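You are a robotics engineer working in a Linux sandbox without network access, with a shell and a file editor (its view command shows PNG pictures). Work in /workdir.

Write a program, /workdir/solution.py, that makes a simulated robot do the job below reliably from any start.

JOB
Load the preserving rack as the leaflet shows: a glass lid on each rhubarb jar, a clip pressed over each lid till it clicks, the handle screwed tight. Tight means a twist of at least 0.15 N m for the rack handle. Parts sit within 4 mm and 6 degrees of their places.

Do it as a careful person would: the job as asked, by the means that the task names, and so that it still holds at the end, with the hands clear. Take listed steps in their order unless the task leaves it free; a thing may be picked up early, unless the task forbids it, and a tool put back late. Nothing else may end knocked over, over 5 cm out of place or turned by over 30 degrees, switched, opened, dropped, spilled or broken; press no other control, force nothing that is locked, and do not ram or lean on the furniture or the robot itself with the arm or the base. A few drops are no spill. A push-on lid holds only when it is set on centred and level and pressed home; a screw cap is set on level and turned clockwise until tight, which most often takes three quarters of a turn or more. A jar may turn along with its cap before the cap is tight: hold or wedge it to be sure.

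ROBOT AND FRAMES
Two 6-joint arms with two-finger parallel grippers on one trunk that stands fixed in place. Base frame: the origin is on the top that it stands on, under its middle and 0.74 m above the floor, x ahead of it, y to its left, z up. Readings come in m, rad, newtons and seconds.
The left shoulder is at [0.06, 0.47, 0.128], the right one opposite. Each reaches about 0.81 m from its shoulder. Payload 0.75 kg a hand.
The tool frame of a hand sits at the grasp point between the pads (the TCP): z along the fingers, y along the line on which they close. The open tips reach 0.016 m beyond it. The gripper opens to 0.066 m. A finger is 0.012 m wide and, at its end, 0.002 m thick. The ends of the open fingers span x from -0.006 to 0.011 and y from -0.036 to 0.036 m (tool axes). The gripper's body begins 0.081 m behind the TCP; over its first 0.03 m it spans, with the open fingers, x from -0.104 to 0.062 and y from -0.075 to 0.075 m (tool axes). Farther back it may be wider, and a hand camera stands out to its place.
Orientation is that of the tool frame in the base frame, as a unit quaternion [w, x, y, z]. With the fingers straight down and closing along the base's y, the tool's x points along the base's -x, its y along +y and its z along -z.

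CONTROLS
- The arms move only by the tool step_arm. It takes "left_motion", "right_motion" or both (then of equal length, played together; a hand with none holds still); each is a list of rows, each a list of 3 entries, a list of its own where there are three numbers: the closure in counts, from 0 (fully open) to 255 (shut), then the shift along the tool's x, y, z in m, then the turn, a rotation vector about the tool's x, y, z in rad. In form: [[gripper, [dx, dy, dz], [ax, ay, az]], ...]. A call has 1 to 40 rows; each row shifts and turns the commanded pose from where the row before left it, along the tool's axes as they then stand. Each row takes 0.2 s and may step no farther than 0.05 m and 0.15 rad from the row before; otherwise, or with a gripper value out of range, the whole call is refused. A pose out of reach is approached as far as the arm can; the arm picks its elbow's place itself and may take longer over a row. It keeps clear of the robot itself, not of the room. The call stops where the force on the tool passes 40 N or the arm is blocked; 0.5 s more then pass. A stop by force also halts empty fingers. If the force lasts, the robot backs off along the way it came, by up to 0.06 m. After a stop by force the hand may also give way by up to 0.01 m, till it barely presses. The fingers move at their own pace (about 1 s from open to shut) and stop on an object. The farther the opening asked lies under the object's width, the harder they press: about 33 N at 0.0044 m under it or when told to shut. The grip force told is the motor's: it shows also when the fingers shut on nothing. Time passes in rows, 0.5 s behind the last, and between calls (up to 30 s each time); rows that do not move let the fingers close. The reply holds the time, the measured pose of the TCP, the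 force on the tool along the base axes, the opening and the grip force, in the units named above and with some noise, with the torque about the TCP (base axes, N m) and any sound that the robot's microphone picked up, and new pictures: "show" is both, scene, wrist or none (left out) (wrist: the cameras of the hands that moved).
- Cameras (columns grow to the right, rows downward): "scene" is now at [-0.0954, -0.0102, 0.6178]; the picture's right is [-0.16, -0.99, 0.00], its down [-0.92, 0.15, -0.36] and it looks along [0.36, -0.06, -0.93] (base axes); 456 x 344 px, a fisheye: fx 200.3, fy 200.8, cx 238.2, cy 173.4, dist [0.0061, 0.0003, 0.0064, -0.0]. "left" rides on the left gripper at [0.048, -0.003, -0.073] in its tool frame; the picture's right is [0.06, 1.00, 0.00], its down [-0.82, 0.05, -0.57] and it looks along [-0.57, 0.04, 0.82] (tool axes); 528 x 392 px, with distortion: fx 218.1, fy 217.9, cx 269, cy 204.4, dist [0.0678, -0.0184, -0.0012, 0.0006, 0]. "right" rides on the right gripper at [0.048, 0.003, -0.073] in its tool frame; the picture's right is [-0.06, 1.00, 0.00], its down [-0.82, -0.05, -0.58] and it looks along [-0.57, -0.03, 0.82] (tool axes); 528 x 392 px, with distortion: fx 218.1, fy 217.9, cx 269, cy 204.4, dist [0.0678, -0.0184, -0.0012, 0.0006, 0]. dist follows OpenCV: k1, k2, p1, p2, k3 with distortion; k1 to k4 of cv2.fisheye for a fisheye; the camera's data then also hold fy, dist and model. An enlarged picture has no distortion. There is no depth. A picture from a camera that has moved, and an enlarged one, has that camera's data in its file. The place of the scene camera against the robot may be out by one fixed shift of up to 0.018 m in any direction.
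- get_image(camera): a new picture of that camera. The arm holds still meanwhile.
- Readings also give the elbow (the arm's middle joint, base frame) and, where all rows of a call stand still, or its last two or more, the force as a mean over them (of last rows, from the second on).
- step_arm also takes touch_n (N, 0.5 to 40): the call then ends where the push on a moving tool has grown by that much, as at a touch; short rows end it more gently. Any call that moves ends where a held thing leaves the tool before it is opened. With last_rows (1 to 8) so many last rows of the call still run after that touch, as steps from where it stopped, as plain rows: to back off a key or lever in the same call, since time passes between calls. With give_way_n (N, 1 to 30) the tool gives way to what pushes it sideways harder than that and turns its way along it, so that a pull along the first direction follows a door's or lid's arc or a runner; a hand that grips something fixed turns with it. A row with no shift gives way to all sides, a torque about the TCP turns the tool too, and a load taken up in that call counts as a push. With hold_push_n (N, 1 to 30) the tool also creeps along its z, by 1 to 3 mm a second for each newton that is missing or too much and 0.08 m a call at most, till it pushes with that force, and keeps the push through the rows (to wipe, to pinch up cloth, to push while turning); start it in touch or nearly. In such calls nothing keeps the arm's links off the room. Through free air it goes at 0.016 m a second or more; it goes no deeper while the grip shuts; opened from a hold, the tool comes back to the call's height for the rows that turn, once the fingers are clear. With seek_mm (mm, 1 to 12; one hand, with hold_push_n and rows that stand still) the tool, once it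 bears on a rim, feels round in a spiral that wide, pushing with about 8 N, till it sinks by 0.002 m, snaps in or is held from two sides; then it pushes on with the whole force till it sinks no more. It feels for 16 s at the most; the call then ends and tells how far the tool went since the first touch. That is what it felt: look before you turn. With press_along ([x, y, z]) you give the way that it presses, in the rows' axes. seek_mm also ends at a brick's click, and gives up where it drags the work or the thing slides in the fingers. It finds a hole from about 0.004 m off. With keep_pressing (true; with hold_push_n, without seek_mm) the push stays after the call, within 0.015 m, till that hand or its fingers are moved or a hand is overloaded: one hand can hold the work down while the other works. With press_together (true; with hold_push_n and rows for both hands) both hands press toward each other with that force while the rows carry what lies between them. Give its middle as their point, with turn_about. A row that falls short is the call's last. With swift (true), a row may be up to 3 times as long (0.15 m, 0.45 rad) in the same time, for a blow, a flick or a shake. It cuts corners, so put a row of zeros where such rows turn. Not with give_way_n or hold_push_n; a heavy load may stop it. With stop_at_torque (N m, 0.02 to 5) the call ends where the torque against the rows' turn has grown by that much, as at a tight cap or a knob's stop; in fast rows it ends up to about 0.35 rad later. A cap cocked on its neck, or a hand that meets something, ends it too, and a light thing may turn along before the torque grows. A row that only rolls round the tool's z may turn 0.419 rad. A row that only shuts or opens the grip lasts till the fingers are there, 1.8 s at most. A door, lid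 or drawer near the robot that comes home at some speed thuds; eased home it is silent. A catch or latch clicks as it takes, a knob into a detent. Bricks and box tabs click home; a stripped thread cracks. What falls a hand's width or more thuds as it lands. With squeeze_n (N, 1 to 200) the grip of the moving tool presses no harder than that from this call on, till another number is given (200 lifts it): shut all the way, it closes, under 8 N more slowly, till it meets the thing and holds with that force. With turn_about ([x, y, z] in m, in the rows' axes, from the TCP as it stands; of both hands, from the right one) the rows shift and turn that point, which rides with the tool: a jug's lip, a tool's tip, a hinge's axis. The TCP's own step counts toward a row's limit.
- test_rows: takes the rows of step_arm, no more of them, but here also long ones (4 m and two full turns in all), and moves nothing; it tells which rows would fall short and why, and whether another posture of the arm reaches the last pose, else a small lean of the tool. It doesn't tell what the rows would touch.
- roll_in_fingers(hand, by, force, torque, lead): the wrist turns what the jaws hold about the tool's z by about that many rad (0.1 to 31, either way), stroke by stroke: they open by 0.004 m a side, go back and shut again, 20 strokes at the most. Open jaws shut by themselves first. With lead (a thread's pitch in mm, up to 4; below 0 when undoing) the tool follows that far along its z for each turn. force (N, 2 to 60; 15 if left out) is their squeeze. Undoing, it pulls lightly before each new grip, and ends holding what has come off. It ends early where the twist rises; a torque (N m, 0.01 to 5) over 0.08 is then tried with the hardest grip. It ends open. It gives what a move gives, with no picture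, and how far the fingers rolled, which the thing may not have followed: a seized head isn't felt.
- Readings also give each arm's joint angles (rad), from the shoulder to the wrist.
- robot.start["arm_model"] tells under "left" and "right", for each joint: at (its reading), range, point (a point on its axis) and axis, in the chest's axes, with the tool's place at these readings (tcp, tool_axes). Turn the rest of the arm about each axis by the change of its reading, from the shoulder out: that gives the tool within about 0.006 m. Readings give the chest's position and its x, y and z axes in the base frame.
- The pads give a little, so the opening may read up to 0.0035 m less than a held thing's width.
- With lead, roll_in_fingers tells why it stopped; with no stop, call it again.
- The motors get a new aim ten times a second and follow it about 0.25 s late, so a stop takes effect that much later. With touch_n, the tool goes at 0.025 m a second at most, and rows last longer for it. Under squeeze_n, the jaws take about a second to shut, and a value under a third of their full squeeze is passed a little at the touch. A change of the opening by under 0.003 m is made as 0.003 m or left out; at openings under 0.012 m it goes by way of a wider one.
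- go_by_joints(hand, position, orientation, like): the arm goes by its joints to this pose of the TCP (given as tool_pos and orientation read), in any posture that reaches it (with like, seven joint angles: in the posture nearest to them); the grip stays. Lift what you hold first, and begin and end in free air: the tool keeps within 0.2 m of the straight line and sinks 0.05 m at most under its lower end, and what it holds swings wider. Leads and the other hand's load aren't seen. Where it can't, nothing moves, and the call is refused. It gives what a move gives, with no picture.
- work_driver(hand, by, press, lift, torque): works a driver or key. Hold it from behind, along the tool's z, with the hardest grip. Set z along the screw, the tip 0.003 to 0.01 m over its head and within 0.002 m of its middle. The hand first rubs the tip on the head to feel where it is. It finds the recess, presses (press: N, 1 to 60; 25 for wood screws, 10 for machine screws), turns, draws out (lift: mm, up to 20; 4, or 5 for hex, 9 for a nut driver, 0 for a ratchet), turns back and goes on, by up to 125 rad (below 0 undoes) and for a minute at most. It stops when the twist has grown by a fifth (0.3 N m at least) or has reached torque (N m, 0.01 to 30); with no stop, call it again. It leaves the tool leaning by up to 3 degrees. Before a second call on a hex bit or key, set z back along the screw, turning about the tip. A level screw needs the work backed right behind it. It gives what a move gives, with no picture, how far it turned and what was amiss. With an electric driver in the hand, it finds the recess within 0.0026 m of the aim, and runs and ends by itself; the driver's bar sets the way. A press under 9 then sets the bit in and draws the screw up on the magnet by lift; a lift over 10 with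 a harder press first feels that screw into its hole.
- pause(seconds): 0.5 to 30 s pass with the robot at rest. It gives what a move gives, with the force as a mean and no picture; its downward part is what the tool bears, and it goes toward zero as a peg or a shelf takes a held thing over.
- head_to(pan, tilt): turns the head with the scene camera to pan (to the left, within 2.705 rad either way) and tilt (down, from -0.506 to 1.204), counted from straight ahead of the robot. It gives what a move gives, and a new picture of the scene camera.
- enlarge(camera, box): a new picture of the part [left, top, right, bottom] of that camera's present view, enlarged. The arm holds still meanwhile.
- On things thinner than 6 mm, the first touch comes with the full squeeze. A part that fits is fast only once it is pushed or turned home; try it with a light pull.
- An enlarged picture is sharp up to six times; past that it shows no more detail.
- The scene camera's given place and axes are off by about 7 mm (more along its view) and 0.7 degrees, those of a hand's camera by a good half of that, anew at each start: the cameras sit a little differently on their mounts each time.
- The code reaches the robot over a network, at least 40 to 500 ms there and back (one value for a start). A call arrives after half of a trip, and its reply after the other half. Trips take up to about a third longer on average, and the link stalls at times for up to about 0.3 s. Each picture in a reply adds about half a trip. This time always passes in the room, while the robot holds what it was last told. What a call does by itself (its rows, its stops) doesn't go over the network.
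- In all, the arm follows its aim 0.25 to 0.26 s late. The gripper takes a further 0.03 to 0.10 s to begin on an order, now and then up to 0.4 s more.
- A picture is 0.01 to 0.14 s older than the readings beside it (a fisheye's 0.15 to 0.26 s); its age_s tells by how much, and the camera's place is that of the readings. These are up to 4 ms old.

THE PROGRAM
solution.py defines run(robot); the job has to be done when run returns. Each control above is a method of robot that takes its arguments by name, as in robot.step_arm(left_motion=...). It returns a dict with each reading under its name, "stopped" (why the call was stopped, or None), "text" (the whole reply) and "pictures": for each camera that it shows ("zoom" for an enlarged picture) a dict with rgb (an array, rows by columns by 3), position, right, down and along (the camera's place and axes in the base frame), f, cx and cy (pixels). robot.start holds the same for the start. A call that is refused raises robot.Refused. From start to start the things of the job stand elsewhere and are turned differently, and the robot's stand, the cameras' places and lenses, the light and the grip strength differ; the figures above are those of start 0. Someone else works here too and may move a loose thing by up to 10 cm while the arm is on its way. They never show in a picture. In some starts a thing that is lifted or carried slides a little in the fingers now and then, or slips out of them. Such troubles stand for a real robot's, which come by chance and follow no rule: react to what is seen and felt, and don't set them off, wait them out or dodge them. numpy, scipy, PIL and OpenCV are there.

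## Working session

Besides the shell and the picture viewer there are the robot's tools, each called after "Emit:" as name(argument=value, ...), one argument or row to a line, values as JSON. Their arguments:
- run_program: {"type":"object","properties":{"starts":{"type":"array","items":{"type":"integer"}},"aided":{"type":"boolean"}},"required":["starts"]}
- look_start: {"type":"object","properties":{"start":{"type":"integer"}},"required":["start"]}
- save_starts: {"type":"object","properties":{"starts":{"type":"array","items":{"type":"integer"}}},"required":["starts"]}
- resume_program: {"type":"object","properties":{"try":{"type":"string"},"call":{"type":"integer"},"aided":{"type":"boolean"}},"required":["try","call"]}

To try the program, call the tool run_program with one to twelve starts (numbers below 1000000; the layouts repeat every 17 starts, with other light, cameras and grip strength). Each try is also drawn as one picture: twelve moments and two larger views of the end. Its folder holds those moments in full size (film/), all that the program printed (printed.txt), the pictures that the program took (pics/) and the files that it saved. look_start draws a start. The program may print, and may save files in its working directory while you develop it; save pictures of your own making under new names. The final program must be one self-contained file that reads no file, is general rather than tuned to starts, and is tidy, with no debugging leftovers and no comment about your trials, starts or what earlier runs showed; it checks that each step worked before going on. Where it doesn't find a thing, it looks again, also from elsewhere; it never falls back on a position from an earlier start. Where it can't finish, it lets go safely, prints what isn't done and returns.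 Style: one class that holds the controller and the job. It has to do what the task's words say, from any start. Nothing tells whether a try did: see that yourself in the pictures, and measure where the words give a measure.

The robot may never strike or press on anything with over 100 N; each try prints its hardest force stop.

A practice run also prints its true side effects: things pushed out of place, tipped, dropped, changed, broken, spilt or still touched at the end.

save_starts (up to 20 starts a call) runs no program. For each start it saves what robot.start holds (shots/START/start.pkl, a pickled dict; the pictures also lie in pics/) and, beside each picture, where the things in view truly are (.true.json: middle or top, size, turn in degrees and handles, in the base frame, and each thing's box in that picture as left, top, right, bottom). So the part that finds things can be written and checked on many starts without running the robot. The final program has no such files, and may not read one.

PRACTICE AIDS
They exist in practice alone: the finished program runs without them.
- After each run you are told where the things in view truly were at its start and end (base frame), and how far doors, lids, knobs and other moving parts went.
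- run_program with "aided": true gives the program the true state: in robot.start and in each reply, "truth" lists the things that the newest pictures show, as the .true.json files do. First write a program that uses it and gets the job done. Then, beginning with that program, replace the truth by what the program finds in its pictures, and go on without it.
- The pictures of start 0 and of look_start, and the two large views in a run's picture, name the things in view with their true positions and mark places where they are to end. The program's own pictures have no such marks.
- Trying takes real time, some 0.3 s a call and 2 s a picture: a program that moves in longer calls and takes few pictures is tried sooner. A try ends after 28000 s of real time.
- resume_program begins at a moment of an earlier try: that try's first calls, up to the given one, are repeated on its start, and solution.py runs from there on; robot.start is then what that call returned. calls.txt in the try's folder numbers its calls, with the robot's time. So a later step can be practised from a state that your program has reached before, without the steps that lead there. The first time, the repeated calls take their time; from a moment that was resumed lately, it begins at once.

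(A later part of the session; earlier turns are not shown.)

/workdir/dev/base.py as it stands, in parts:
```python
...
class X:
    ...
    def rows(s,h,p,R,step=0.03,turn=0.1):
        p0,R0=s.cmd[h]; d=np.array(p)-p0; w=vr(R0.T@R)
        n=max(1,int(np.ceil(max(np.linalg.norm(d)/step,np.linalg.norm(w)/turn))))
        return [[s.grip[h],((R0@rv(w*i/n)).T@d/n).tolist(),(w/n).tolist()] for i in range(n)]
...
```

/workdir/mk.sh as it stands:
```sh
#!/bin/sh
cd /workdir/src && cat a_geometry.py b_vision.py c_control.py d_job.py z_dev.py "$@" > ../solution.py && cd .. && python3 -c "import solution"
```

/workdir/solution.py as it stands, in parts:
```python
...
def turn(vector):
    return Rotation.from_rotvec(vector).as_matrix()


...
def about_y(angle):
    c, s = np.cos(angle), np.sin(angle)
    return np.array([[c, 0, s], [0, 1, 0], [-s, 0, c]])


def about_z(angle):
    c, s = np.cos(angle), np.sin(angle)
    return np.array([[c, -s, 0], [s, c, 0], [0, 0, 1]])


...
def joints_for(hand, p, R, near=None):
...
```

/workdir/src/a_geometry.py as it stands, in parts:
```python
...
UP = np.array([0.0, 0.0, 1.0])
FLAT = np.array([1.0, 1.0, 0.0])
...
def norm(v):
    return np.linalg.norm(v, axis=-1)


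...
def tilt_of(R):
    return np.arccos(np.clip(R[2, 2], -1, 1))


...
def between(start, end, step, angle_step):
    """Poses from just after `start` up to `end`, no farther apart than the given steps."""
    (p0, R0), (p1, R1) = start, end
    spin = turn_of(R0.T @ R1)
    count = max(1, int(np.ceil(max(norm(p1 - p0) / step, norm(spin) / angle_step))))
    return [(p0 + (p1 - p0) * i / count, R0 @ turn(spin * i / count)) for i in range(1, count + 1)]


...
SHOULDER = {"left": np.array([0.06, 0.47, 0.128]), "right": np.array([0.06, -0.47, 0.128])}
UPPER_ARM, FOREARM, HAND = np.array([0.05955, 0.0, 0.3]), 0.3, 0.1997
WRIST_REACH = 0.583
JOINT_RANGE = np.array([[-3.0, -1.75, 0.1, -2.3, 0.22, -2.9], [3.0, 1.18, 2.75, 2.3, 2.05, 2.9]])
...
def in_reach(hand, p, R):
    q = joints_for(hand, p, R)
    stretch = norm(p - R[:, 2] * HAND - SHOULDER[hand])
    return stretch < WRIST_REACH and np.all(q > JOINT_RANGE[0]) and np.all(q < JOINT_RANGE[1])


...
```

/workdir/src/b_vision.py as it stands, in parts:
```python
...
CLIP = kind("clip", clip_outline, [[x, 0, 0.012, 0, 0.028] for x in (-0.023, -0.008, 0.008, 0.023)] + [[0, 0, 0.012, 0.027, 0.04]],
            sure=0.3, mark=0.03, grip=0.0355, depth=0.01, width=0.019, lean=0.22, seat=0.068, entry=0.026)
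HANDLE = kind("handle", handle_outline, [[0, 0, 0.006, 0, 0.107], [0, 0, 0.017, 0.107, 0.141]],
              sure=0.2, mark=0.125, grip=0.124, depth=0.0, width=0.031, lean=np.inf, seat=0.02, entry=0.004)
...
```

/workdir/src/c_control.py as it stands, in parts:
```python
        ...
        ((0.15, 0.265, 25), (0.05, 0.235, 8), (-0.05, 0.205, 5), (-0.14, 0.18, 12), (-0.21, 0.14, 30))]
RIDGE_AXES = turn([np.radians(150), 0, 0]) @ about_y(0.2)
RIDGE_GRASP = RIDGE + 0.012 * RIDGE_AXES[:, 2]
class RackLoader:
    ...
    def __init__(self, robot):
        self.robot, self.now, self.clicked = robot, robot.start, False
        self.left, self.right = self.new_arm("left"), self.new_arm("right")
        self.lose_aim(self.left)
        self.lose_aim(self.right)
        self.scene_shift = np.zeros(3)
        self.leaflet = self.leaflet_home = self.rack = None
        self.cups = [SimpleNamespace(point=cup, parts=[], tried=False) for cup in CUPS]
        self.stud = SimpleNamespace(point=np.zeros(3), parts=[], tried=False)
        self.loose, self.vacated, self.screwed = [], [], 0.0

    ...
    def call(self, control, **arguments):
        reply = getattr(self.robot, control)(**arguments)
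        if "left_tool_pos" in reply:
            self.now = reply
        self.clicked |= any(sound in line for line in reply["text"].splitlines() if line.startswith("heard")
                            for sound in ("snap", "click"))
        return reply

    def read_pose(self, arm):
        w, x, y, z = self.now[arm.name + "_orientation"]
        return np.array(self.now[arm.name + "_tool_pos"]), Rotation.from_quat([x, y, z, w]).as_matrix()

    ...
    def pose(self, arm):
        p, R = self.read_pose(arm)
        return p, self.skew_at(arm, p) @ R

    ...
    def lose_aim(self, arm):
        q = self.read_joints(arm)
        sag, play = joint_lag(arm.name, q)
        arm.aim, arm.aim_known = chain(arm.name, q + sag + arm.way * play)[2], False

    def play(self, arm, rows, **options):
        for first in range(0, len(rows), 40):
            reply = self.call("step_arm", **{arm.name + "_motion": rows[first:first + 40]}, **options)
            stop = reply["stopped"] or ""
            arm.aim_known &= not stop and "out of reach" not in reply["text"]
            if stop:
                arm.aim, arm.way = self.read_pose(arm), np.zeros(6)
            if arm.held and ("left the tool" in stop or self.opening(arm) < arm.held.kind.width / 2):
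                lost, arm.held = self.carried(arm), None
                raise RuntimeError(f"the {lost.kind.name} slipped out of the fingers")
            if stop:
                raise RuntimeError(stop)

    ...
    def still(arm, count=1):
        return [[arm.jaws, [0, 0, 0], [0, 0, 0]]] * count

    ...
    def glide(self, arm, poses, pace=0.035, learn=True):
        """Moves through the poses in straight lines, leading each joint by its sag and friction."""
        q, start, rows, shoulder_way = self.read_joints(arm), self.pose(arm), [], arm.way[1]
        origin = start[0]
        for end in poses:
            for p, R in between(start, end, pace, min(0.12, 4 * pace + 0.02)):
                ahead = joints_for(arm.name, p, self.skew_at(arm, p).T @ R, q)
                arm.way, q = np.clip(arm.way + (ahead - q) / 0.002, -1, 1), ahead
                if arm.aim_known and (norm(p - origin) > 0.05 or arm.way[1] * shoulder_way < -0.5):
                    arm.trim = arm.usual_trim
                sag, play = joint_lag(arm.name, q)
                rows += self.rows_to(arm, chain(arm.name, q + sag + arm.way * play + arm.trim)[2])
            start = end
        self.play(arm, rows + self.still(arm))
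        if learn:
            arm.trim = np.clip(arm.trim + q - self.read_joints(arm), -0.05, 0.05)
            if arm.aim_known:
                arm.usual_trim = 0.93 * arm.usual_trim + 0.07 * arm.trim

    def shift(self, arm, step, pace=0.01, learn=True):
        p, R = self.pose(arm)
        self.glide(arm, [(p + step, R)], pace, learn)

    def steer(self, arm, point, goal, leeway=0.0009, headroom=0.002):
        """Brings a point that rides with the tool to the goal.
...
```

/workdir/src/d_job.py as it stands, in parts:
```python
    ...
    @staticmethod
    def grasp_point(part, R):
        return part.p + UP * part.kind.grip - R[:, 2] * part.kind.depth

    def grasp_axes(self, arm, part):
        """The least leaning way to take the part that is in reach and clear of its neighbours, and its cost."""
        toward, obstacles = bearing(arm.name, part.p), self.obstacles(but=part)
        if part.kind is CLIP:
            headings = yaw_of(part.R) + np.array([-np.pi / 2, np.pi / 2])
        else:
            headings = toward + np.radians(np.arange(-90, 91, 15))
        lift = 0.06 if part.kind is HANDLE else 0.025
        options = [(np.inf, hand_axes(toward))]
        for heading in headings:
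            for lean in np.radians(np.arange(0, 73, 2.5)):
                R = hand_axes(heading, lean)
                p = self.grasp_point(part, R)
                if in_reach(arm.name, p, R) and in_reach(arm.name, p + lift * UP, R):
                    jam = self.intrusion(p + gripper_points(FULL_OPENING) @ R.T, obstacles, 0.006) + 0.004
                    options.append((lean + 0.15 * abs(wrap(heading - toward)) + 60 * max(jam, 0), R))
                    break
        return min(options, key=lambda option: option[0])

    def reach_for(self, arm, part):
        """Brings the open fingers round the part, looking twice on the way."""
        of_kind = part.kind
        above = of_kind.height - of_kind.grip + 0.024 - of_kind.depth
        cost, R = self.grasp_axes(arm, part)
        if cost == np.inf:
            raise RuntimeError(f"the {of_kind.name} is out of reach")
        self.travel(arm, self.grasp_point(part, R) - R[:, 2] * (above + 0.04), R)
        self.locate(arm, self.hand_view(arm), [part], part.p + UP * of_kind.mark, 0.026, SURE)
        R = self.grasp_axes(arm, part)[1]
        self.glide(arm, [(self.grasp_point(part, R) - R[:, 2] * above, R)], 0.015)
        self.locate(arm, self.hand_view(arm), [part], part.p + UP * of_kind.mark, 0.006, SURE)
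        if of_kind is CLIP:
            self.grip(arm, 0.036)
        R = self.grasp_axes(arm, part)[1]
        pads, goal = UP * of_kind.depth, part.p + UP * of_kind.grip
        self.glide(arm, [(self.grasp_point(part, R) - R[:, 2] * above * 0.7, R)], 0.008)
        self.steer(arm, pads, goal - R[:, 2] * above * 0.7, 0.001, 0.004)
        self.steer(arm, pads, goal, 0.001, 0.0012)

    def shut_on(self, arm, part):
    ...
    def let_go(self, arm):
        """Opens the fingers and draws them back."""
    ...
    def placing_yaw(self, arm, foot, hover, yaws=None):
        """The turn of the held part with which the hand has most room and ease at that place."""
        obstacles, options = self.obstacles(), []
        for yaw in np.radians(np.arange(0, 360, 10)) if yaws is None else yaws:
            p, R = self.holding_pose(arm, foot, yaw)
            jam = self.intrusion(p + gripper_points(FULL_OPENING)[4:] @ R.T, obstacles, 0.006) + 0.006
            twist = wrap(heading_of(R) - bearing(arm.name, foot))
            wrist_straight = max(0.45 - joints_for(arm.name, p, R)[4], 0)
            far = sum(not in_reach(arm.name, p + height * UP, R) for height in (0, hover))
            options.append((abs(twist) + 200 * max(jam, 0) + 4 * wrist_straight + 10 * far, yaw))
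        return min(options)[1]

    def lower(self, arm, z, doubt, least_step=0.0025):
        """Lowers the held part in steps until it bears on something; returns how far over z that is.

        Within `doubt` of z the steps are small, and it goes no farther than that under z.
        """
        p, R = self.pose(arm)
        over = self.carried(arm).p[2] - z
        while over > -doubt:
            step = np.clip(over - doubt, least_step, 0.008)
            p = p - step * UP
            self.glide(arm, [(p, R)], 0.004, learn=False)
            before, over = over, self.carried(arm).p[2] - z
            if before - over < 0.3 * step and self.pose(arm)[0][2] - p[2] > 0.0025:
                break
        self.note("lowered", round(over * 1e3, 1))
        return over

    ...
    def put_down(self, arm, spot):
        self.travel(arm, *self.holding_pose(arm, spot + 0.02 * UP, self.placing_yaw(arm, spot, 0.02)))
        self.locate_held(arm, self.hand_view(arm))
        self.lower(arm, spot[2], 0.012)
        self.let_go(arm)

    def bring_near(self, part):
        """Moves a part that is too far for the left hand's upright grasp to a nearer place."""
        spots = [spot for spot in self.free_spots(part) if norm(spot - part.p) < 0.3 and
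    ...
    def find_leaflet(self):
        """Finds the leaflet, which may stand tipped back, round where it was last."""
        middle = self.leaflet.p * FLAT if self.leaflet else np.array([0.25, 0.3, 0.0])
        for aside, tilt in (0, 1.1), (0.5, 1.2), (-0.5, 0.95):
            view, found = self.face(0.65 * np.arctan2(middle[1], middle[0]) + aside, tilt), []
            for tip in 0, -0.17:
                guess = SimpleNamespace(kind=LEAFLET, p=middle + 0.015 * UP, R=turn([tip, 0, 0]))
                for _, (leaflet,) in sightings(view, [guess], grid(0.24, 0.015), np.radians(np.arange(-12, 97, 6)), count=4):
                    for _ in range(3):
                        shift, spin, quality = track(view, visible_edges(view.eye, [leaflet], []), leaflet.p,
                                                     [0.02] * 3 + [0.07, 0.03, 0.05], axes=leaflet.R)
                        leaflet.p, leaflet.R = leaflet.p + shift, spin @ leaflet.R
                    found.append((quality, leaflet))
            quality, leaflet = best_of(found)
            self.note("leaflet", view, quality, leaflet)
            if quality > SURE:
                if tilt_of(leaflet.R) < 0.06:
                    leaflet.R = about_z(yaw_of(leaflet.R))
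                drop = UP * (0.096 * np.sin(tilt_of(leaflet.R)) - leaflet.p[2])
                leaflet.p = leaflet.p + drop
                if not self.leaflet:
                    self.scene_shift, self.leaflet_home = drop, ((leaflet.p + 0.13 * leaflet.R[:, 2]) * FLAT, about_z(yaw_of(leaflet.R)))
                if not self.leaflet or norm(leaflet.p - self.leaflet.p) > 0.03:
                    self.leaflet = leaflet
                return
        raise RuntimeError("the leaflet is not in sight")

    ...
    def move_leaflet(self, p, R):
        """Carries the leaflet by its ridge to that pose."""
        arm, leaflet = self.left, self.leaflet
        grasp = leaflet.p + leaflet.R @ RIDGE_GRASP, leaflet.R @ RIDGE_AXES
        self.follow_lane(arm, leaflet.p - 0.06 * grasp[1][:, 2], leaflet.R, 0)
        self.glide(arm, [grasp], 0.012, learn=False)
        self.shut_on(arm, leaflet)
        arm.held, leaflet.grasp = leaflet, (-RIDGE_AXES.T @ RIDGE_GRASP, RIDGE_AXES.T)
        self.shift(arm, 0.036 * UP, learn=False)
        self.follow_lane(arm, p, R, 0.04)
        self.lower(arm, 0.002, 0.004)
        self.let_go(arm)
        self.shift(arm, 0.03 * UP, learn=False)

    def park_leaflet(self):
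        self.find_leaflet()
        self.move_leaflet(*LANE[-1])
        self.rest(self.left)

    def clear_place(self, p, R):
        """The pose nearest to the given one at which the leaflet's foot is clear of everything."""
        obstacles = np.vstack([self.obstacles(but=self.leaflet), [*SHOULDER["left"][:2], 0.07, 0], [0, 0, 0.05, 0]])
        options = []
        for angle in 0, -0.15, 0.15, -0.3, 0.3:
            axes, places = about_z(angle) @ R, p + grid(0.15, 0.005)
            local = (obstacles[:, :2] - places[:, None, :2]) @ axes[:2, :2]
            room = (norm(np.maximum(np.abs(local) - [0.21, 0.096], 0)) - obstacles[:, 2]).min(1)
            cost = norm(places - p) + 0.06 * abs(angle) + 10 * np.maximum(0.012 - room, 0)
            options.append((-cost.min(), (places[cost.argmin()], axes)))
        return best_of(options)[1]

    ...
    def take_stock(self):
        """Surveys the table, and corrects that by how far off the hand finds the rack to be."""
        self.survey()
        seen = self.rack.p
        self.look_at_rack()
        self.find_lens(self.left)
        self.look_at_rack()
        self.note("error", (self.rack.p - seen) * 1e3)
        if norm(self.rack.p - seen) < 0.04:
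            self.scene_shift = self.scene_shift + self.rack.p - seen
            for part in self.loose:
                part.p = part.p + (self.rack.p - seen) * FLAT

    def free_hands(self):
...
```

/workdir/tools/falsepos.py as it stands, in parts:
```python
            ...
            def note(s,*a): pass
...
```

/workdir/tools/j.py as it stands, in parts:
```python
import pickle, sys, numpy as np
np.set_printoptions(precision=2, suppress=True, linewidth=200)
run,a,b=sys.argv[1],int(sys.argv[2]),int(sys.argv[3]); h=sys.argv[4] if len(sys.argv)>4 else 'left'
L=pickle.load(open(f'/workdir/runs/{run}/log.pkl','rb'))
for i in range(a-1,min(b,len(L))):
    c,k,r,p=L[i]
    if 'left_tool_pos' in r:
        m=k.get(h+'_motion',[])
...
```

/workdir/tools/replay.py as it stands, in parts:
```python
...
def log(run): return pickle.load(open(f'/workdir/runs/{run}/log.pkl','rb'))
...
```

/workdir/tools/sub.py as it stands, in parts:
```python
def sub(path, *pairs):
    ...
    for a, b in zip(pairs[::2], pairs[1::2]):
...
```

```bash
cd /workdir; python3 - <<'E'
import solution as S, numpy as np
np.set_printoptions(precision=2,suppress=True,linewidth=200)
for pitch in (0.2,0.1,0,-0.1,-0.2,-0.3):
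  for tilt in (150,):
    A=S.turn([np.radians(tilt),0,0])@S.about_y(pitch); G=S.RIDGE+0.012*A[:,2]
    out=[]
    homes=[(np.array([x,y,0]),S.about_z(np.radians(w))) for x,y,w in ((.135,.248,40),(.14,.256,48),(.28,.356,42),(.22,.237,59),(.22,.337,45))]
    for p,R in homes+S.LANE:
        qs=np.array([S.joints_for('left',p+R@G+d,R@A) for d in (0*S.UP,.04*S.UP,-.06*(R@A)[:,2],-.06*(R@A)[:,2]+.03*S.UP)])
        out.append('%.2f'%qs[:,4].max()+'/%.1f'%qs[:,2].max())
    print(pitch,tilt,' '.join(out))
E
awk '$1>=755' runs/024_start56/notes.txt | head -30 | cut -c1-220
```

```text
0.2 150 1.92/2.2 1.97/2.2 1.52/2.3 1.79/2.1 1.84/2.3 1.82/2.3 1.84/2.2 1.80/2.1 1.86/1.8 2.17/1.2
0.1 150 1.84/2.2 1.90/2.2 1.61/2.2 1.71/2.1 1.66/2.3 1.70/2.3 1.75/2.2 1.72/2.1 1.77/1.8 2.02/1.3
0 150 1.76/2.2 1.83/2.2 1.70/2.2 1.62/2.2 1.70/2.3 1.60/2.3 1.65/2.3 1.64/2.1 1.67/1.9 1.89/1.4
-0.1 150 1.66/2.3 1.75/2.2 1.79/2.2 1.54/2.2 1.86/2.3 1.66/2.3 1.57/2.3 1.55/2.2 1.57/1.9 1.76/1.5
-0.2 150 1.56/2.3 1.65/2.3 1.86/2.2 1.45/2.2 1.96/2.3 1.79/2.3 1.59/2.3 1.46/2.2 1.47/2.0 1.63/1.6
-0.3 150 1.52/2.3 1.53/2.3 1.93/2.2 1.40/2.2 2.03/2.3 1.89/2.3 1.71/2.3 1.39/2.2 1.36/2.0 1.50/1.7
756 grip handle 0.0302 1.0
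757 screw 5.43 0.093 [343.8 115.1 139.6] [1.7, -2.3, 4.0]
758 screw 5.67 0.061 [343.8 115.1 139.6] [-3.3, 4.2, 0.3]
759 screw 5.92 0.044 [343.6 115.1 139.2] [-0.7, 0.1, 2.7]
760 screw 6.17 0.098 [343.6 115.1 139.1] [-0.8, -1.0, 2.2]
761 screw 6.4 0.012 [343.6 115.1 139.1] [0.7, -0.5, 2.9]
762 screw 6.65 0.065 [343.6 115.1 139.1] [-1.6, 2.1, 0.6]
763 screw 6.9 0.05 [343.6 115.2 139. ] [-3.4, 5.3, 0.3]
764 screw 7.15 0.066 [343.6 115.2 139. ] [-0.2, -1.2, 2.7]
765 screw 7.4 0.059 [343.6 115.3 138.9] [-1.8, 1.5, 0.9]
766 screw 7.65 0.062 [343.6 115.3 138.9] [0.0, -0.8, 0.6]
767 screw 7.9 0.08 [343.6 115.3 138.8] [-1.4, -0.7, 0.7]
768 screw 8.15 0.067 [343.7 115.3 138.8] [-2.6, 2.3, -0.1]
769 screw 8.4 0.068 [343.7 115.3 138.8] [-0.4, -0.5, 0.8]
770 screw 8.65 0.04 [343.7 115.3 138.7] [-1.8, -1.0, 0.5]
771 screw 8.9 0.062 [343.7 115.2 138.7] [-4.4, 2.7, 0.1]
772 screw 9.15 0.064 [343.9 115.5 138.9] [-1.0, 0.9, -0.7]
773 screw 9.4 -0.007 [343.8 115.5 138.9] [-1.2, 0.8, 1.7]
774 screw 9.65 0.056 [343.9 115.5 138.9] [-3.3, 2.7, -0.9]
775 screw 9.9 0.064 [343.9 115.5 138.8] [-1.6, 2.6, 0.2]
776 screw 10.15 0.035 [343.9 115.5 138.8] [-2.2, 2.2, 0.4]
777 screw 10.4 0.056 [343.9 115.5 138.7] [0.2, -0.1, 1.0]
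780 grip handle 0.0302 1.0
781 screw 10.65 0.059 [343.9 115.7 138.6] [-2.6, 1.3, 0.4]
782 screw 10.9 0.043 [343.9 115.7 138.6] [-0.4, -0.9, 0.5]
783 screw 11.15 0.065 [344.  115.7 138.5] [-0.5, -0.8, 1.4]
784 screw 11.4 0.048 [344.  115.6 138.5] [-3.6, 2.2, -0.4]
785 screw 11.65 0.065 [344.  115.6 138.4] [0.1, -0.8, -0.2]
786 screw 11.9 0.055 [344.  115.6 138.4] [-1.5, 1.5, -0.6]
787 screw 12.15 0.054 [344.  115.2 138.3] [-2.8, 0.8, 0.8]
```

```bash
cd /workdir; python3 - <<'E'
import sys,glob,re; sys.path.insert(0,'tools')
import replay as r, numpy as np
def nums(s): return np.array([float(x) for x in re.findall(r'-?\d+\.?\d*',s)])
free=[];fin=[]
for f in sorted(glob.glob('runs/02[0-4]*/notes.txt')):
    run=f.split('/')[1]; T=open(f).read().split('\n')
    try: L=r.log(run)
    except: continue
    kind=None
    for i,l in enumerate(T):
        if ' grip ' in l: kind=l.split()[2]
        if ' lowered ' in l:
            seq=[]; j=i-1
            while ' glide ' in T[j]:
                n=nums(T[j]); h='left' if 'glide l' in T[j] else 'right'
                seq.append((int(n[0]),n[3],n[6],L[int(n[0])-1][2][h+'_tool_pos'][2]*1e3)); j-=1
            seq=seq[::-1]
            if not seq: continue
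            z=seq[-1][3]
            for c,d,e,zz in seq:
                if zz-z>2.0 and kind!='leaflet': free.append((e,run,c,kind,round(zz-z,1)))
            fin.append((kind,float(l.split()[-1])))
free.sort(reverse=True); print(len(free)); print(free[:25])
for k in ('jar','lid','clip','handle','leaflet'):
    v=np.array([o for kk,o in fin if kk==k]); print(k,len(v),np.percentile(v,[0,5,25,50,75,95,100]))
E
```

```text
1146
[(np.float64(5.2), '023_start38', 105, 'jar', 15.2), (np.float64(5.1), '023_start38', 108, 'jar', 2.1), (np.float64(5.1), '023_start38', 106, 'jar', 7.1), (np.float64(5.0), '023_start39', 93, 'jar', 14.9), (np.float64(4.7), '024_start47', 601, 'clip', 25.4), (np.float64(4.1), '024_start44', 362, 'clip', 6.1), (np.float64(4.0), '023_start34', 359, 'lid', 11.3), (np.float64(3.8), '024_start55', 348, 'clip', 5.1), (np.float64(3.7), '023_start38', 107, 'jar', 3.2), (np.float64(3.6), '022_start28', 136, 'jar', 13.7), (np.float64(3.5), '024_start51', 279, 'lid', 4.3), (np.float64(3.5), '023_start38', 711, 'clip', 11.5), (np.float64(3.4), '023_start38', 104, 'jar', 21.4), (np.float64(3.4), '023_start37', 408, 'clip', 10.7), (np.float64(3.2), '024_start55', 205, 'jar', 10.4), (np.float64(3.1), '024_start55', 347, 'clip', 11.2), (np.float64(3.0), '024_start44', 577, 'clip', 23.8), (np.float64(3.0), '023_start39', 193, 'jar', 9.8), (np.float64(3.0), '023_start37', 176, 'jar', 4.2), (np.float64(3.0), '023_start34', 241, 'lid', 3.3), (np.float64(2.9), '024_start54', 288, 'lid', 3.3), (np.float64(2.9), '024_start54', 287, 'lid', 6.3), (np.float64(2.9), '024_start44', 361, 'clip', 9.1), (np.float64(2.9), '023_start34', 519, 'clip', 6.6), (np.float64(2.8), '024_start44', 154, 'jar', 9.9)]
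jar 110 [-4.3 -3.2  0.   0.5  2.1  5.6 12.2]
lid 82 [-4.5 -2.7 -1.4 -0.9  0.2  2.2  9.8]
clip 124 [-7.  -2.7 -0.7  0.4  2.  10.9 41.5]
handle 31 [-7.  -1.1 -0.7  0.8  3.1  4.3  4.9]
leaflet 31 [-6.5 -5.5 -4.2 -3.   0.2 19.  79.7]
```

```bash
cd /workdir; cp -r src dev/src_024; cd src; python3 - <<'E'
import sys; sys.path.insert(0,'../tools')
from sub import sub
sub('a_geometry.py','WRIST_REACH = 0.583','WRIST_REACH = 0.596')
sub('c_control.py','RIDGE_AXES = turn([np.radians(150), 0, 0]) @ about_y(0.2)','RIDGE_AXES = turn([np.radians(150), 0, 0])',
'''        self.leaflet = self.leaflet_home = self.rack = None
''','''        self.leaflet = self.leaflet_home = self.rack = None
        self.leaflet_known = False
''',
'''        for first in range(0, len(rows), 40):
            reply = self.call("step_arm", **{arm.name + "_motion": rows[first:first + 40]}, **options)
            stop = reply["stopped"] or ""
            arm.aim_known &= not stop and "out of reach" not in reply["text"]
            if stop:
                arm.aim, arm.way = self.read_pose(arm), np.zeros(6)
''','''        short = False
        for first in range(0, len(rows), 40):
            reply = self.call("step_arm", **{arm.name + "_motion": rows[first:first + 40]}, **options)
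            stop, short = reply["stopped"] or "", short or "out of reach" in reply["text"]
            if stop:
                arm.aim, arm.aim_known, arm.way = self.read_pose(arm), False, np.zeros(6)
            elif short:
                self.lose_aim(arm)
''',
'''        self.play(arm, rows + self.still(arm))
        if learn:
''','''        self.play(arm, rows + self.still(arm))
        if norm(self.pose(arm)[0] - start[0]) > 0.03:
            self.lose_aim(arm)
            raise RuntimeError(f"the {arm.name} hand does not get there")
        if learn:
''')
sub('d_job.py','''    def grasp_point(part, R):
        return part.p + UP * part.kind.grip - R[:, 2] * part.kind.depth
''','''    def grasp_point(part, R):
        """Where the TCP belongs.  Leaning fingers take a clip higher, so that their edges clear its strip."""
        forward = R[:, 2] * FLAT * (part.kind is CLIP)
        return part.p + UP * (part.kind.grip + 0.006 * norm(forward)) + 0.003 * forward - R[:, 2] * part.kind.depth
''',
'''        lift = 0.06 if part.kind is HANDLE else 0.025''','''        lift = 0.06 if part.kind is HANDLE else 0.025''',
'''        above = of_kind.height - of_kind.grip + 0.024 - of_kind.depth
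''','''        above = UP * (of_kind.height - of_kind.grip + 0.024 - of_kind.depth)
''',
'''self.grasp_point(part, R) - R[:, 2] * (above + 0.04), R)''','''self.grasp_point(part, R) + above - 0.04 * R[:, 2], R)''',
'''[(self.grasp_point(part, R) - R[:, 2] * above, R)], 0.015)''','''[(self.grasp_point(part, R) + above, R)], 0.015)''',
'''        pads, goal = UP * of_kind.depth, part.p + UP * of_kind.grip
        self.glide(arm, [(self.grasp_point(part, R) - R[:, 2] * above * 0.7, R)], 0.008)
        self.steer(arm, pads, goal - R[:, 2] * above * 0.7, 0.001, 0.004)
        self.steer(arm, pads, goal, 0.001, 0.0012)
''','''        goal = self.grasp_point(part, R)
        self.glide(arm, [(goal + 0.7 * above, R)], 0.008)
        self.steer(arm, np.zeros(3), goal + 0.7 * above, 0.001, 0.004)
        self.steer(arm, np.zeros(3), goal, 0.001, 0.0012)
''',
'''            far = sum(not in_reach(arm.name, p + height * UP, R) for height in (0, hover))
            options.append((abs(twist) + 200 * max(jam, 0) + 4 * wrist_straight + 10 * far, yaw))
''','''            far = sum(not in_reach(arm.name, p + height * UP, R) for height in (0, hover))
            awkward = not all(in_reach(arm.name, *pose) for pose in between(self.pose(arm), (p, R), 0.04, 0.12))
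            options.append((abs(twist) + 200 * max(jam, 0) + 4 * wrist_straight + 10 * far + 2 * awkward, yaw))
''',
'''    def lower(self, arm, z, doubt, least_step=0.0025):
        """Lowers the held part in steps until it bears on something; returns how far over z that is.

        Within `doubt` of z the steps are small, and it goes no farther than that under z.
        """''','''    def lower(self, arm, z, doubt, least_step=0.0025, least_lag=0.0025):
        """Lowers the held part in steps until it bears on something; returns how far over z that is.

        Within `doubt` of z the steps are small, and it goes no farther than that under z.  Friction
        alone can hold the hand back, so the higher it stalls, the farther it has to lag.
        """''',
'''self.pose(arm)[0][2] - p[2] > 0.0025:''','''self.pose(arm)[0][2] - p[2] > np.clip(over, least_lag, 0.007):''',
'''        self.lower(arm, spot[2], 0.012)
''','''        self.lower(arm, spot[2], 0.012, least_lag=0.005)
''',
'''        """Finds the leaflet, which may stand tipped back, round where it was last."""
''','''        """Finds the leaflet, which may stand tipped back, round where it was last; returns it as seen."""
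''',
'''                if not self.leaflet or norm(leaflet.p - self.leaflet.p) > 0.03:
                    self.leaflet = leaflet
                return
''','''                if not self.leaflet_known or norm(leaflet.p - self.leaflet.p) > 0.06:
                    self.leaflet = leaflet
                return leaflet
''',
'''        """Carries the leaflet by its ridge to that pose."""
        arm, leaflet = self.left, self.leaflet
''','''        """Carries the leaflet by its ridge to that pose; the hand then knows its place better than the head."""
        arm, leaflet, self.leaflet_known = self.left, self.leaflet, False
''',
'''        self.let_go(arm)
        self.shift(arm, 0.03 * UP, learn=False)
''','''        self.let_go(arm)
        self.shift(arm, 0.03 * UP, learn=False)
        self.leaflet_known = True
''',
'''[*SHOULDER["left"][:2], 0.07, 0], [0, 0, 0.05, 0]])''','''[*SHOULDER["left"][:2], 0.105, 0], [0, 0, 0.06, 0]])''',
'''        self.find_leaflet()
        if norm(self.leaflet.p - p) > 0.025:
            self.move_leaflet(p, R)
            self.find_leaflet()
        if norm(self.leaflet.p - p) > 0.025:
            raise RuntimeError("the leaflet is not back in its place")
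''','''        self.find_leaflet()
        self.move_leaflet(p, R)
        seen = self.find_leaflet()
        if norm(seen.p - p) > 0.03 or tilt_of(seen.R) > 0.06:
            self.leaflet_known = False
            raise RuntimeError("the leaflet is not back in its place")
''',
'''        self.note("error", (self.rack.p - seen) * 1e3)
        if norm(self.rack.p - seen) < 0.04:
            self.scene_shift = self.scene_shift + self.rack.p - seen
            for part in self.loose:
                part.p = part.p + (self.rack.p - seen) * FLAT
''','''        error, (home, axes) = self.rack.p - seen, self.leaflet_home
        self.note("error", error * 1e3)
        if norm(error) < 0.045:
            self.scene_shift, self.leaflet_home = self.scene_shift + error, (home + error * FLAT, axes)
            self.leaflet.p = self.leaflet.p + self.leaflet.R[:, 0] * (axes[:, 0] @ error)
            for part in self.loose:
                part.p = part.p + error * FLAT
''')
E
cd ..; ./mk.sh t5.py; cat tools/fake.py | head -70; cat src/t5.py; cat tools/blob.py
```

```text
"""kinematic stand-in for the robot, to catch exceptions before a real try"""
import sys,pickle,copy,os,json,numpy as np
sys.path.insert(0,'/workdir'); import solution as S
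from scipy.spatial.transform import Rotation
class Fake:
    Refused=type('R',(Exception,),{})
    def __init__(s,n):
        s.start=pickle.load(open(f'/workdir/shots/{n}/start.pkl','rb')); s.start['truth']=json.load(open(f'/workdir/shots/{n}/pics/000_scene.true.json'))['things']; s.r=dict(s.start); s.P={}; s.t=0; s.screw=0
        for h in('left','right'):
            w,x,y,z=s.r[h+'_orientation']; s.P[h]=(np.array(s.r[h+'_tool_pos']),Rotation.from_quat([x,y,z,w]).as_matrix())
        s.P0=dict(s.P); s.bad=[]
    def reply(s,text=''):
        r=dict(s.r); r.update(stopped=None,text=text,pictures={},time_s=s.t); r['left_wrist_torque']=[0,0,np.clip(s.screw-24,.05,.6)]
        for h,(p,R) in s.P.items():
            x,y,z,w=Rotation.from_matrix(R).as_quat(); r[h+'_tool_pos']=p.tolist(); r[h+'_orientation']=[w,x,y,z]
            r[h+'_joint angles']=np.insert(S.joints_for(h,p,R)*([-1,1,1,-1,1,-1] if h=='left' else 1),2,0).tolist()
        return r
    def go_by_joints(s,hand,position,orientation): s.P[hand]=(np.array(position),s.P[hand][1]); return s.reply()
    def step_arm(s,**k):
        for h in s.P:
            for g,d,w in k.get(h+'_motion',[]):
                assert np.linalg.norm(d)<=.05 and (np.linalg.norm(w)<=.15 or not np.any(d) and abs(w[2])<=.419)
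                p,R=s.P[h]; s.P[h]=(p+R@d,R@S.turn(w)); s.r[h+"_opening"]=s.width if g==255 else .066*(1-g/255); s.t+=.2
                if g==255 and not np.any(d): s.screw+=w[2]
                if not S.in_reach(h,*s.P[h]): s.bad.append((round(s.t),h,s.P[h][0].round(2),S.joints_for(h,*s.P[h]).round(1)))
        s.t+=.7
        return s.reply('heard: snap' if 'hold_push_n' in k else '')
    def head_to(s,**k): return s.reply()
    def enlarge(s,camera,box): return dict(text="",stopped=None,pictures={"zoom":s.get_image(camera)['pictures'][camera]})
    def get_image(s,camera):
        pic=dict(s.start['pictures'][camera])
        if camera in s.P:
            p0,R0=s.P0[camera]; p,R=s.P[camera]; M=R@R0.T; pic['position']=p+M@(pic['position']-p0)
            for k in('right','down','along'): pic[k]=M@pic[k]
        return dict(text='',stopped=None,pictures={camera:pic})
if __name__=='__main__':
    os.makedirs('/tmp/fake',exist_ok=True); os.chdir('/tmp/fake'); C=S.RackLoader
    F=Fake(sys.argv[1]); F.width=.003; S.joint_lag=lambda h,q:(np.zeros(6),np.zeros(6))
    def wrapm(name,before=None,after=None):
        f=getattr(C,name)
        def g(s,*a,**k):
            x=before(s,*a) if before else None; r=f(s,*a,**k)
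            return after(s,x,r) if after else r
        setattr(C,name,g)
    wrapm('shut_on',lambda s,arm,part:setattr(F,'width',part.kind.width))
    wrapm('fit',None,lambda s,x,r:(np.zeros(3),np.eye(3),.5))
    def keep(s,*a): return [(p,p.p) for p in s.loose]
    def back(s,x,r):
        for p,v in x: p.p=v
    wrapm('locate_held',lambda s,arm,v:(arm.held,arm.held.grasp),lambda s,x,r:setattr(x[0],'grasp',x[1]))
    N={'rhubarb jar':S.JAR,'glass lid':S.LID,'spring clip':S.CLIP,'rack handle':S.HANDLE,'preserving rack':S.RACK}
    def survey(s):
        P=[S.new_part(N[t['name']],[*t['centre'][:2],t['foot_top_z'][0]],np.radians(t['yaw'])) for t in F.start['truth'] if t['name'] in N]
        s.rack=[p for p in P if p.kind is S.RACK][0]; s.loose=S.without(P,[s.rack]); s.loose+=[S.new_part(S.HOLDER,p.p) for p in P if p.kind is S.HANDLE]
    if len(sys.argv)>2: wrapm('survey',None,lambda s,x,r:survey(s))
    else: C.survey=survey
    fl=C.find_leaflet; C.find_leaflet=lambda s: s.leaflet or fl(s)
    S.run(F); print('time',F.t,len(F.bad),'rows out of reach',F.bad[::max(1,len(F.bad)//8)])
def run(robot):
    s = Dev(robot)
    try: s.run()
    finally: s.save()
import sys,pickle
m=pickle.load(open(f'/workdir/runs/{sys.argv[1]}/marks.pkl','rb'))
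if len(sys.argv)<3: print({k:v[0] for k,v in m.items()})
else:
    open('/workdir/src/blob.py','w').write('BLOB=%r\n'%m[sys.argv[2]][1]); print(m[sys.argv[2]][0])
```

```bash
cd /workdir; for n in 32 30 28 19 0 31; do echo == $n; python3 tools/fake.py $n 2>&1 | tail -4 | cut -c1-700; grep " place" /tmp/fake/notes.txt; done; awk '$1>=38 && $1<=48' runs/024_start56/notes.txt | grep -v found | cut -c1-160
```

```text
== 32
At 783 s: the handle does not go home.
The rack is loaded and its handle is tight.
time 1013.7000000000617 35 rows out of reach [(66, 'left', array([ 0.3, -0. ,  0.1]), array([-1.1,  0.9,  0.4,  0. ,  1.9,  0. ])), (68, 'left', array([ 0.3, -0. ,  0.1]), array([-1.1,  0.9,  0.5,  0. ,  1.8,  0. ])), (100, 'left', array([ 0.2, -0.1,  0.1]), array([-1.3,  0.9,  0.3,  0. ,  1.9,  0. ])), (101, 'left', array([ 0.2, -0.1,  0.1]), array([-1.3,  0.9,  0.5,  0. ,  1.7,  0. ])), (171, 'left', array([ 0.3, -0. ,  0.1]), array([-1.1,  0.9,  0.5,  0. ,  1.8,  0. ])), (242, 'left', array([ 0.3, -0. ,  0.1]), array([-1.1,  0.9,  0.5,  0. ,  1.8,  0. ])), (300, 'left', array([0.6, 0.3, 0.1]), array([-0.2,  1. ,  0.4, -0. ,  1.7, -0. ])), (412, 'left', array([0.7, 0.5, 0.1]), array([ 0. ,
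788 place [20.  5.  0.] 0.0
== 30
At 699 s: the handle does not go home.
The rack is loaded and its handle is tight.
time 930.9000000000486 6 rows out of reach [(98, 'left', array([ 0.2, -0.1,  0.1]), array([-1.4,  0.9,  0.3,  0. ,  1.8,  0. ])), (98, 'left', array([ 0.2, -0.1,  0.1]), array([-1.4,  0.9,  0.3,  0. ,  1.8,  0. ])), (99, 'left', array([ 0.2, -0.1,  0.1]), array([-1.4,  0.9,  0.3,  0. ,  1.8,  0. ])), (99, 'left', array([ 0.2, -0.1,  0.1]), array([-1.4,  0.9,  0.3,  0. ,  1.8,  0. ])), (100, 'left', array([ 0.2, -0.1,  0.1]), array([-1.4,  0.9,  0.4,  0. ,  1.7,  0. ])), (100, 'left', array([ 0.2, -0.1,  0.1]), array([-1.4,  0.9,  0.5,  0. ,  1.6,  0. ]))]
712 place [5. 5. 0.] 8.59436692696235
== 28
At 751 s: the handle does not go home.
The rack is loaded and its handle is tight.
time 981.4000000000567 32 rows out of reach [(64, 'left', array([ 0.2, -0.1,  0.1]), array([-1.2,  0.9,  0.3,  0. ,  1.9, -0. ])), (65, 'left', array([ 0.2, -0.1,  0.1]), array([-1.2,  0.9,  0.4,  0. ,  1.8, -0. ])), (67, 'left', array([ 0.3, -0.1,  0.1]), array([-1.2,  0.9,  0.5,  0. ,  1.7, -0. ])), (97, 'left', array([ 0.2, -0.1,  0.1]), array([-1.4,  0.9,  0.5,  0. ,  1.6,  0. ])), (168, 'left', array([ 0.2, -0.1,  0.1]), array([-1.2,  1. ,  0.3,  0. ,  1.8, -0. ])), (237, 'left', array([ 0.2, -0.1,  0.1]), array([-1.2,  1. ,  0.3,  0. ,  1.8, -0. ])), (238, 'left', array([ 0.3, -0.1,  0.1]), array([-1.2,  0.9,  0.4,  0. ,  1.8, -0. ])), (407, 'left', array([0.6, 0.4, 0.1]), array([-0.1,
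759 place [0. 0. 0.] 0.0
== 19
At 748 s: the handle does not go home.
The rack is loaded and its handle is tight.
time 982.4000000000568 27 rows out of reach [(64, 'left', array([ 0.3, -0.1,  0.1]), array([-1.2,  0.9,  0.4,  0. ,  1.9,  0. ])), (64, 'left', array([ 0.3, -0.1,  0.1]), array([-1.2,  0.9,  0.4,  0. ,  1.9,  0. ])), (96, 'left', array([ 0.2, -0.1,  0.1]), array([-1.4,  0.9,  0.3,  0. ,  1.7,  0. ])), (97, 'left', array([ 0.2, -0.1,  0.1]), array([-1.4,  0.9,  0.4,  0. ,  1.7,  0. ])), (97, 'left', array([ 0.2, -0.1,  0.1]), array([-1.4,  0.9,  0.5,  0. ,  1.6,  0. ])), (167, 'left', array([ 0.3, -0.1,  0.1]), array([-1.2,  0.9,  0.5,  0. ,  1.8,  0. ])), (236, 'left', array([ 0.3, -0.1,  0.1]), array([-1.2,  0.9,  0.5,  0. ,  1.8,  0. ])), (237, 'left', array([ 0.3, -0.1,  0.1]), array([-1.
756 place [-35.  15.   0.] 0.0
== 0
At 778 s: the handle does not go home.
The rack is loaded and its handle is tight.
time 1012.2000000000616 35 rows out of reach [(66, 'left', array([ 0.3, -0.1,  0.1]), array([-1.2,  0.9,  0.4,  0. ,  1.8,  0. ])), (67, 'left', array([ 0.3, -0.1,  0.1]), array([-1.2,  0.9,  0.5,  0. ,  1.7, -0. ])), (98, 'left', array([ 0.2, -0.1,  0.1]), array([-1.4,  0.9,  0.5,  0. ,  1.6, -0. ])), (169, 'left', array([ 0.3, -0.1,  0.1]), array([-1.2,  1. ,  0.3,  0. ,  1.8,  0. ])), (171, 'left', array([ 0.3, -0.1,  0.1]), array([-1.2,  0.9,  0.5,  0. ,  1.7, -0. ])), (239, 'left', array([ 0.3, -0.1,  0.1]), array([-1.2,  1. ,  0.3,  0. ,  1.8,  0. ])), (241, 'left', array([ 0.3, -0.1,  0.1]), array([-1.2,  0.9,  0.5,  0. ,  1.7,  0. ])), (297, 'left', array([0.6, 0.3, 0.1]), array([-0.
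786 place [ 0. -5.  0.] 0.0
== 31
At 722 s: the handle does not go home.
The rack is loaded and its handle is tight.
time 952.9000000000522 8 rows out of reach [(96, 'left', array([ 0.2, -0.1,  0.1]), array([-1.4,  0.9,  0.3,  0. ,  1.7, -0. ])), (97, 'left', array([ 0.2, -0.1,  0.1]), array([-1.4,  0.9,  0.3,  0. ,  1.7, -0. ])), (97, 'left', array([ 0.2, -0.1,  0.1]), array([-1.4,  0.9,  0.3,  0. ,  1.7, -0. ])), (97, 'left', array([ 0.2, -0.1,  0.1]), array([-1.4,  0.9,  0.3,  0. ,  1.7, -0. ])), (98, 'left', array([ 0.2, -0.1,  0.1]), array([-1.4,  0.9,  0.4,  0. ,  1.7, -0. ])), (98, 'left', array([ 0.2, -0.1,  0.1]), array([-1.4,  0.9,  0.5,  0. ,  1.6, -0. ])), (98, 'left', array([ 0.2, -0.1,  0.1]), array([-1.4,  0.9,  0.5,  0. ,  1.6, -0. ])), (98, 'left', array([ 0.2, -0.1,  0.1]), array([-1.4,  
736 place [0. 0. 0.] 0.0
39 TEXT left hand out of reach, approached as far as the arm can: row 1 (row 1: joint 1 at its end (1 is at the shoulder); short by 0.033 m and 0.14 rad)
39   glide l [  3.2 -24.2  37.8] err [ -4.8  24.6 -36.8] trim [-19.7  50.  -50.   -2.1  50.  -36.6] F [-10.2  -2.2   5.6]
41 TEXT left hand out of reach, approached as far as the arm can: row 1 (row 1: joint 1 at its end (1 is at the shoulder); short by 0.007 m and 0.0 rad)
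41   glide l [  5.3 -23.9  28.9] err [ -4.1  22.9 -26.7] trim [-50.   50.  -50.   36.9  50.  -16.9] F [ 10.2  -1.2 -10.8]
42   glide r [ 3.7  0.1 -1.3] err [-1.   0.  -1.5] trim [-1.3 -0.5 -4.5  2.1 -0.7  0.9] F [-8.9 -0.7 -6.8]
44   glide l [168.5 262.2 -43.7] err [-0.3  0.7  0.9] trim [ 0.2  0.1 -0.9 -0.1  0.5  0.1] F [ 1.  -4.7  7.6]
46   glide l [228.7 157.8 -93.7] err [ 0.1  0.3 -0.9] trim [-0.8 -5.4  1.5 -0.1 -4.5  1.1] F [-9.1 -1.  -7.6]
```

```bash
cd /workdir; awk '$1>=8 && $1<=44' runs/024_start56/notes.txt | grep -v found | cut -c1-190; python3 tools/j.py 024_start56 9 42 | cut -c1-120 | awk 'NR<6 || NR>14'; awk '$1>=44 && $1<=75' runs/024_start56/notes.txt | grep -v "found\|glide" | cut -c1-190
```

```text
8 leaflet q 0.47 [285.1 351.7  27.7] [46.3  0.9] true [0.275, 0.353] foot 0.0 yaw 47.0 tilt 0
9   glide l [-136.   -19.8  -35.3] err [-0.1  1.1  0.7] trim [ 0.   0.1 -0.4  0.   0.3  0. ] F [ 1.3 -3.5  8.1]
10   glide l [ 31.8  -0.2 -51.6] err [-0.3  0.6  1. ] trim [ 0.   0.1 -0.4  0.   0.3  0. ] F [-1.7  0.9  6.2]
11 grip leaflet 0.0026 32.0
12   glide l [ 0.  0. 36.] err [-0.5  0.5 -2.5] trim [ 0.   0.1 -0.4  0.   0.3  0. ] F [ -3.7   3.6 -11.3]
13   glide l [ 489.5 -189.3    7.1] err [-1.2 -1.2 -2.9] trim [ 0.   0.1 -0.4  0.   0.3  0. ] F [ 13.5   8.1 -10.7]
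14   glide l [ 0.  0. -8.] err [-1.1 -0.3  1.6] trim [ 0.   0.1 -0.4  0.   0.3  0. ] F [-16.1  -7.8   9.2]
15   glide l [ 1.1  0.3 -9.6] err [-1.6 -0.5  7. ] trim [ 0.   0.1 -0.4  0.   0.3  0. ] F [-14.6  -8.2  13.2]
16   glide l [  1.6   0.5 -15. ] err [-1.8 -0.5 14.5] trim [ 0.   0.1 -0.4  0.   0.3  0. ] F [-12.   -1.8  29.8]
16 lowered 26.4
18   glide l [  4.9 -23.5  38.1] err [-0.3 -0.9 -1.6] trim [ 3.3  1.1 -8.8 -1.8  3.   1.4] F [ 15.6   5.9 -11.2]
20   glide l [ 0.  0. 30.] err [-0.2 -0.5 -0.5] trim [ 3.3  1.1 -8.8 -1.8  3.   1.4] F [ 17.5   6.7 -12.9]
21 TEXT left hand out of reach, approached as far as the arm can: row 2 (row 2: joint 5 at its end (1 is at the shoulder); short by 0.012 m and 0.0 rad)
21   glide l [-362.9  167.1    2. ] err [ 362.2 -166.6    9.6] trim [ 0.2  0.1 -0.9 -0.1  0.5  0.1] F [ 18.3   8.6 -13.8]
22 TEXT left hand out of reach, approached as far as the arm can: row 1 (row 1: joint 5 at its end (1 is at the shoulder); short by 0.042 m and 0.017 rad)
23   glide l [-639.6  193.9 -102.4] err [ 641.8 -194.6  102.2] trim [ 50. -50.  50. -50. -50. -50.] F [ 17.    8.1 -14. ]
34 survey 0.4 [342.7 109.6  -5.4] {'jar': 0, 'lid': 0, 'clip': 0, 'handle': 0}
35 TEXT left hand out of reach, approached as far as the arm can: row 5 (row 5: joint 1 at its end (1 is at the shoulder); short by 0.013 m and 0.052 rad)
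36   glide l [-493.1  324.3 -236. ] err [ 356.9 -428.2  251.5] trim [ 50.  50.  50. -50. -50. -50.] F [-9.6 -2.3  6.2]
37 locate rack shift [0. 0. 0.] turn [0. 0. 0.] q 0.00 skew [0. 0. 0.]
37 wide 0.0 [-120. -120.    0.]
37 locate rack shift [0. 0. 0.] turn [0. 0. 0.] q 0.00 skew [0. 0. 0.]
37 TROUBLE the rack is not where it was ['take_stock', 'look_at_rack', 'locate_rack', 'locate']
39 TEXT left hand out of reach, approached as far as the arm can: row 1 (row 1: joint 1 at its end (1 is at the shoulder); short by 0.033 m and 0.14 rad)
39   glide l [  3.2 -24.2  37.8] err [ -4.8  24.6 -36.8] trim [-19.7  50.  -50.   -2.1  50.  -36.6] F [-10.2  -2.2   5.6]
41 TEXT left hand out of reach, approached as far as the arm can: row 1 (row 1: joint 1 at its end (1 is at the shoulder); short by 0.007 m and 0.0 rad)
41   glide l [  5.3 -23.9  28.9] err [ -4.1  22.9 -26.7] trim [-50.   50.  -50.   36.9  50.  -16.9] F [ 10.2  -1.2 -10.8]
42   glide r [ 3.7  0.1 -1.3] err [-1.   0.  -1.5] trim [-1.3 -0.5 -4.5  2.1 -0.7  0.9] F [-8.9 -0.7 -6.8]
44   glide l [168.5 262.2 -43.7] err [-0.3  0.7  0.9] trim [ 0.2  0.1 -0.9 -0.1  0.5  0.1] F [ 1.  -4.7  7.6]
9 step_a 38 [221. 401. 304.] [ 0.46 -0.93  0.    2.09 -0.04  1.42 -1.83] F [ 1. -4.  8.] o 66 t 18 
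10 step_a 7 [250. 389. 254.] [ 0.44 -0.88  0.    2.25 -0.04  1.21 -1.84] F [-2.  1.  6.] o 66 t 20 
11 step_a 1 [251. 388. 252.] [ 0.43 -0.88  0.    2.26 -0.04  1.21 -1.85] F [-1. -0.  4.] o 3 t 21 
12 step_a 5 [250. 389. 286.] [ 0.43 -0.84  0.    2.13 -0.03  1.31 -1.86] F [ -4.   4. -11.] o 3 t 23 
13 step_a 35 [-233.  186.  290.] [ 2.62  0.29  0.    1.08 -0.56  1.95 -0.12] F [ 14.   8. -11.] o 3 t 31 
23 step_a 1 [-255.  202.  342.] [ 2.67  0.43  0.    0.68 -0.64  2.19 -0.24] F [ 17.   8. -14.] o 66 t 44 
24 head_t 0 [-255.  202.  342.] [ 2.67  0.43  0.    0.67 -0.64  2.19 -0.24] F [ 15.   7. -12.] o 66 t 45 
35 step_a 40 [-178.  354.  358.] [ 3.06 -0.15  0.    1.41 -0.58  2.1  -0.45] F [-10.  -1.   7.] o 66 t 78 
36 step_a 3 [-178.  355.  358.] [ 3.06 -0.15  0.    1.41 -0.58  2.1  -0.45] F [-10.  -2.   6.] o 66 t 79 
38 step_a 1 [-177.  355.  358.] [ 3.06 -0.16  0.    1.42 -0.58  2.1  -0.45] F [-8. -1.  5.] o 66 t 83 
39 step_a 22 [-175.  355.  358.] [ 3.06 -0.16  0.    1.42 -0.58  2.1  -0.47] F [-10.  -2.   6.] o 66 t 84 
40 go_by_ 0 hand=left [-175.  356.  366.] [ 3.06 -0.15  0.    1.38 -0.59  2.14 -0.5 ] F [  9.   0. -11.] o 66 t 84 
41 step_a 5 [-177.  356.  369.] [ 3.06 -0.14  0.    1.36 -0.59  2.15 -0.5 ] F [ 10.  -1. -11.] o 66 t 85 
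42 step_a 0 [-177.  356.  369.] [ 3.06 -0.14  0.    1.36 -0.59  2.15 -0.5 ] F [ 9. -0. -9.] o 66 t 87 
57 survey 0.43 [345.9 110.2  -9.5] {'jar': 0, 'lid': 0, 'clip': 0, 'handle': 0}
59 locate rack shift [-2.5  9.9  6. ] turn [ 3.  -1.2 -3.3] q 0.42 skew [0. 0. 0.]
59 locate rack shift [-2.5  9.9  6. ] turn [ 3.  -1.2 -3.3] q 0.42 skew [0. 0. 0.]
60 lens 0.49 [-1.9 -0.3  2.7]
62 locate rack shift [ 1.2 -0.9  0.4] turn [-0.1 -0.5 -0.2] q 0.45 skew [-2.8 -1.5 -0. ]
62 locate rack shift [ 1.2 -0.9  0.4] turn [-0.1 -0.5 -0.2] q 0.45 skew [-2.8 -1.5 -0. ]
62 error [-3.3  5.4  6.6]
73 survey 0.36 [344.  116.5  -4.8] {'jar': 0, 'lid': 4, 'clip': 3, 'handle': 0}
```

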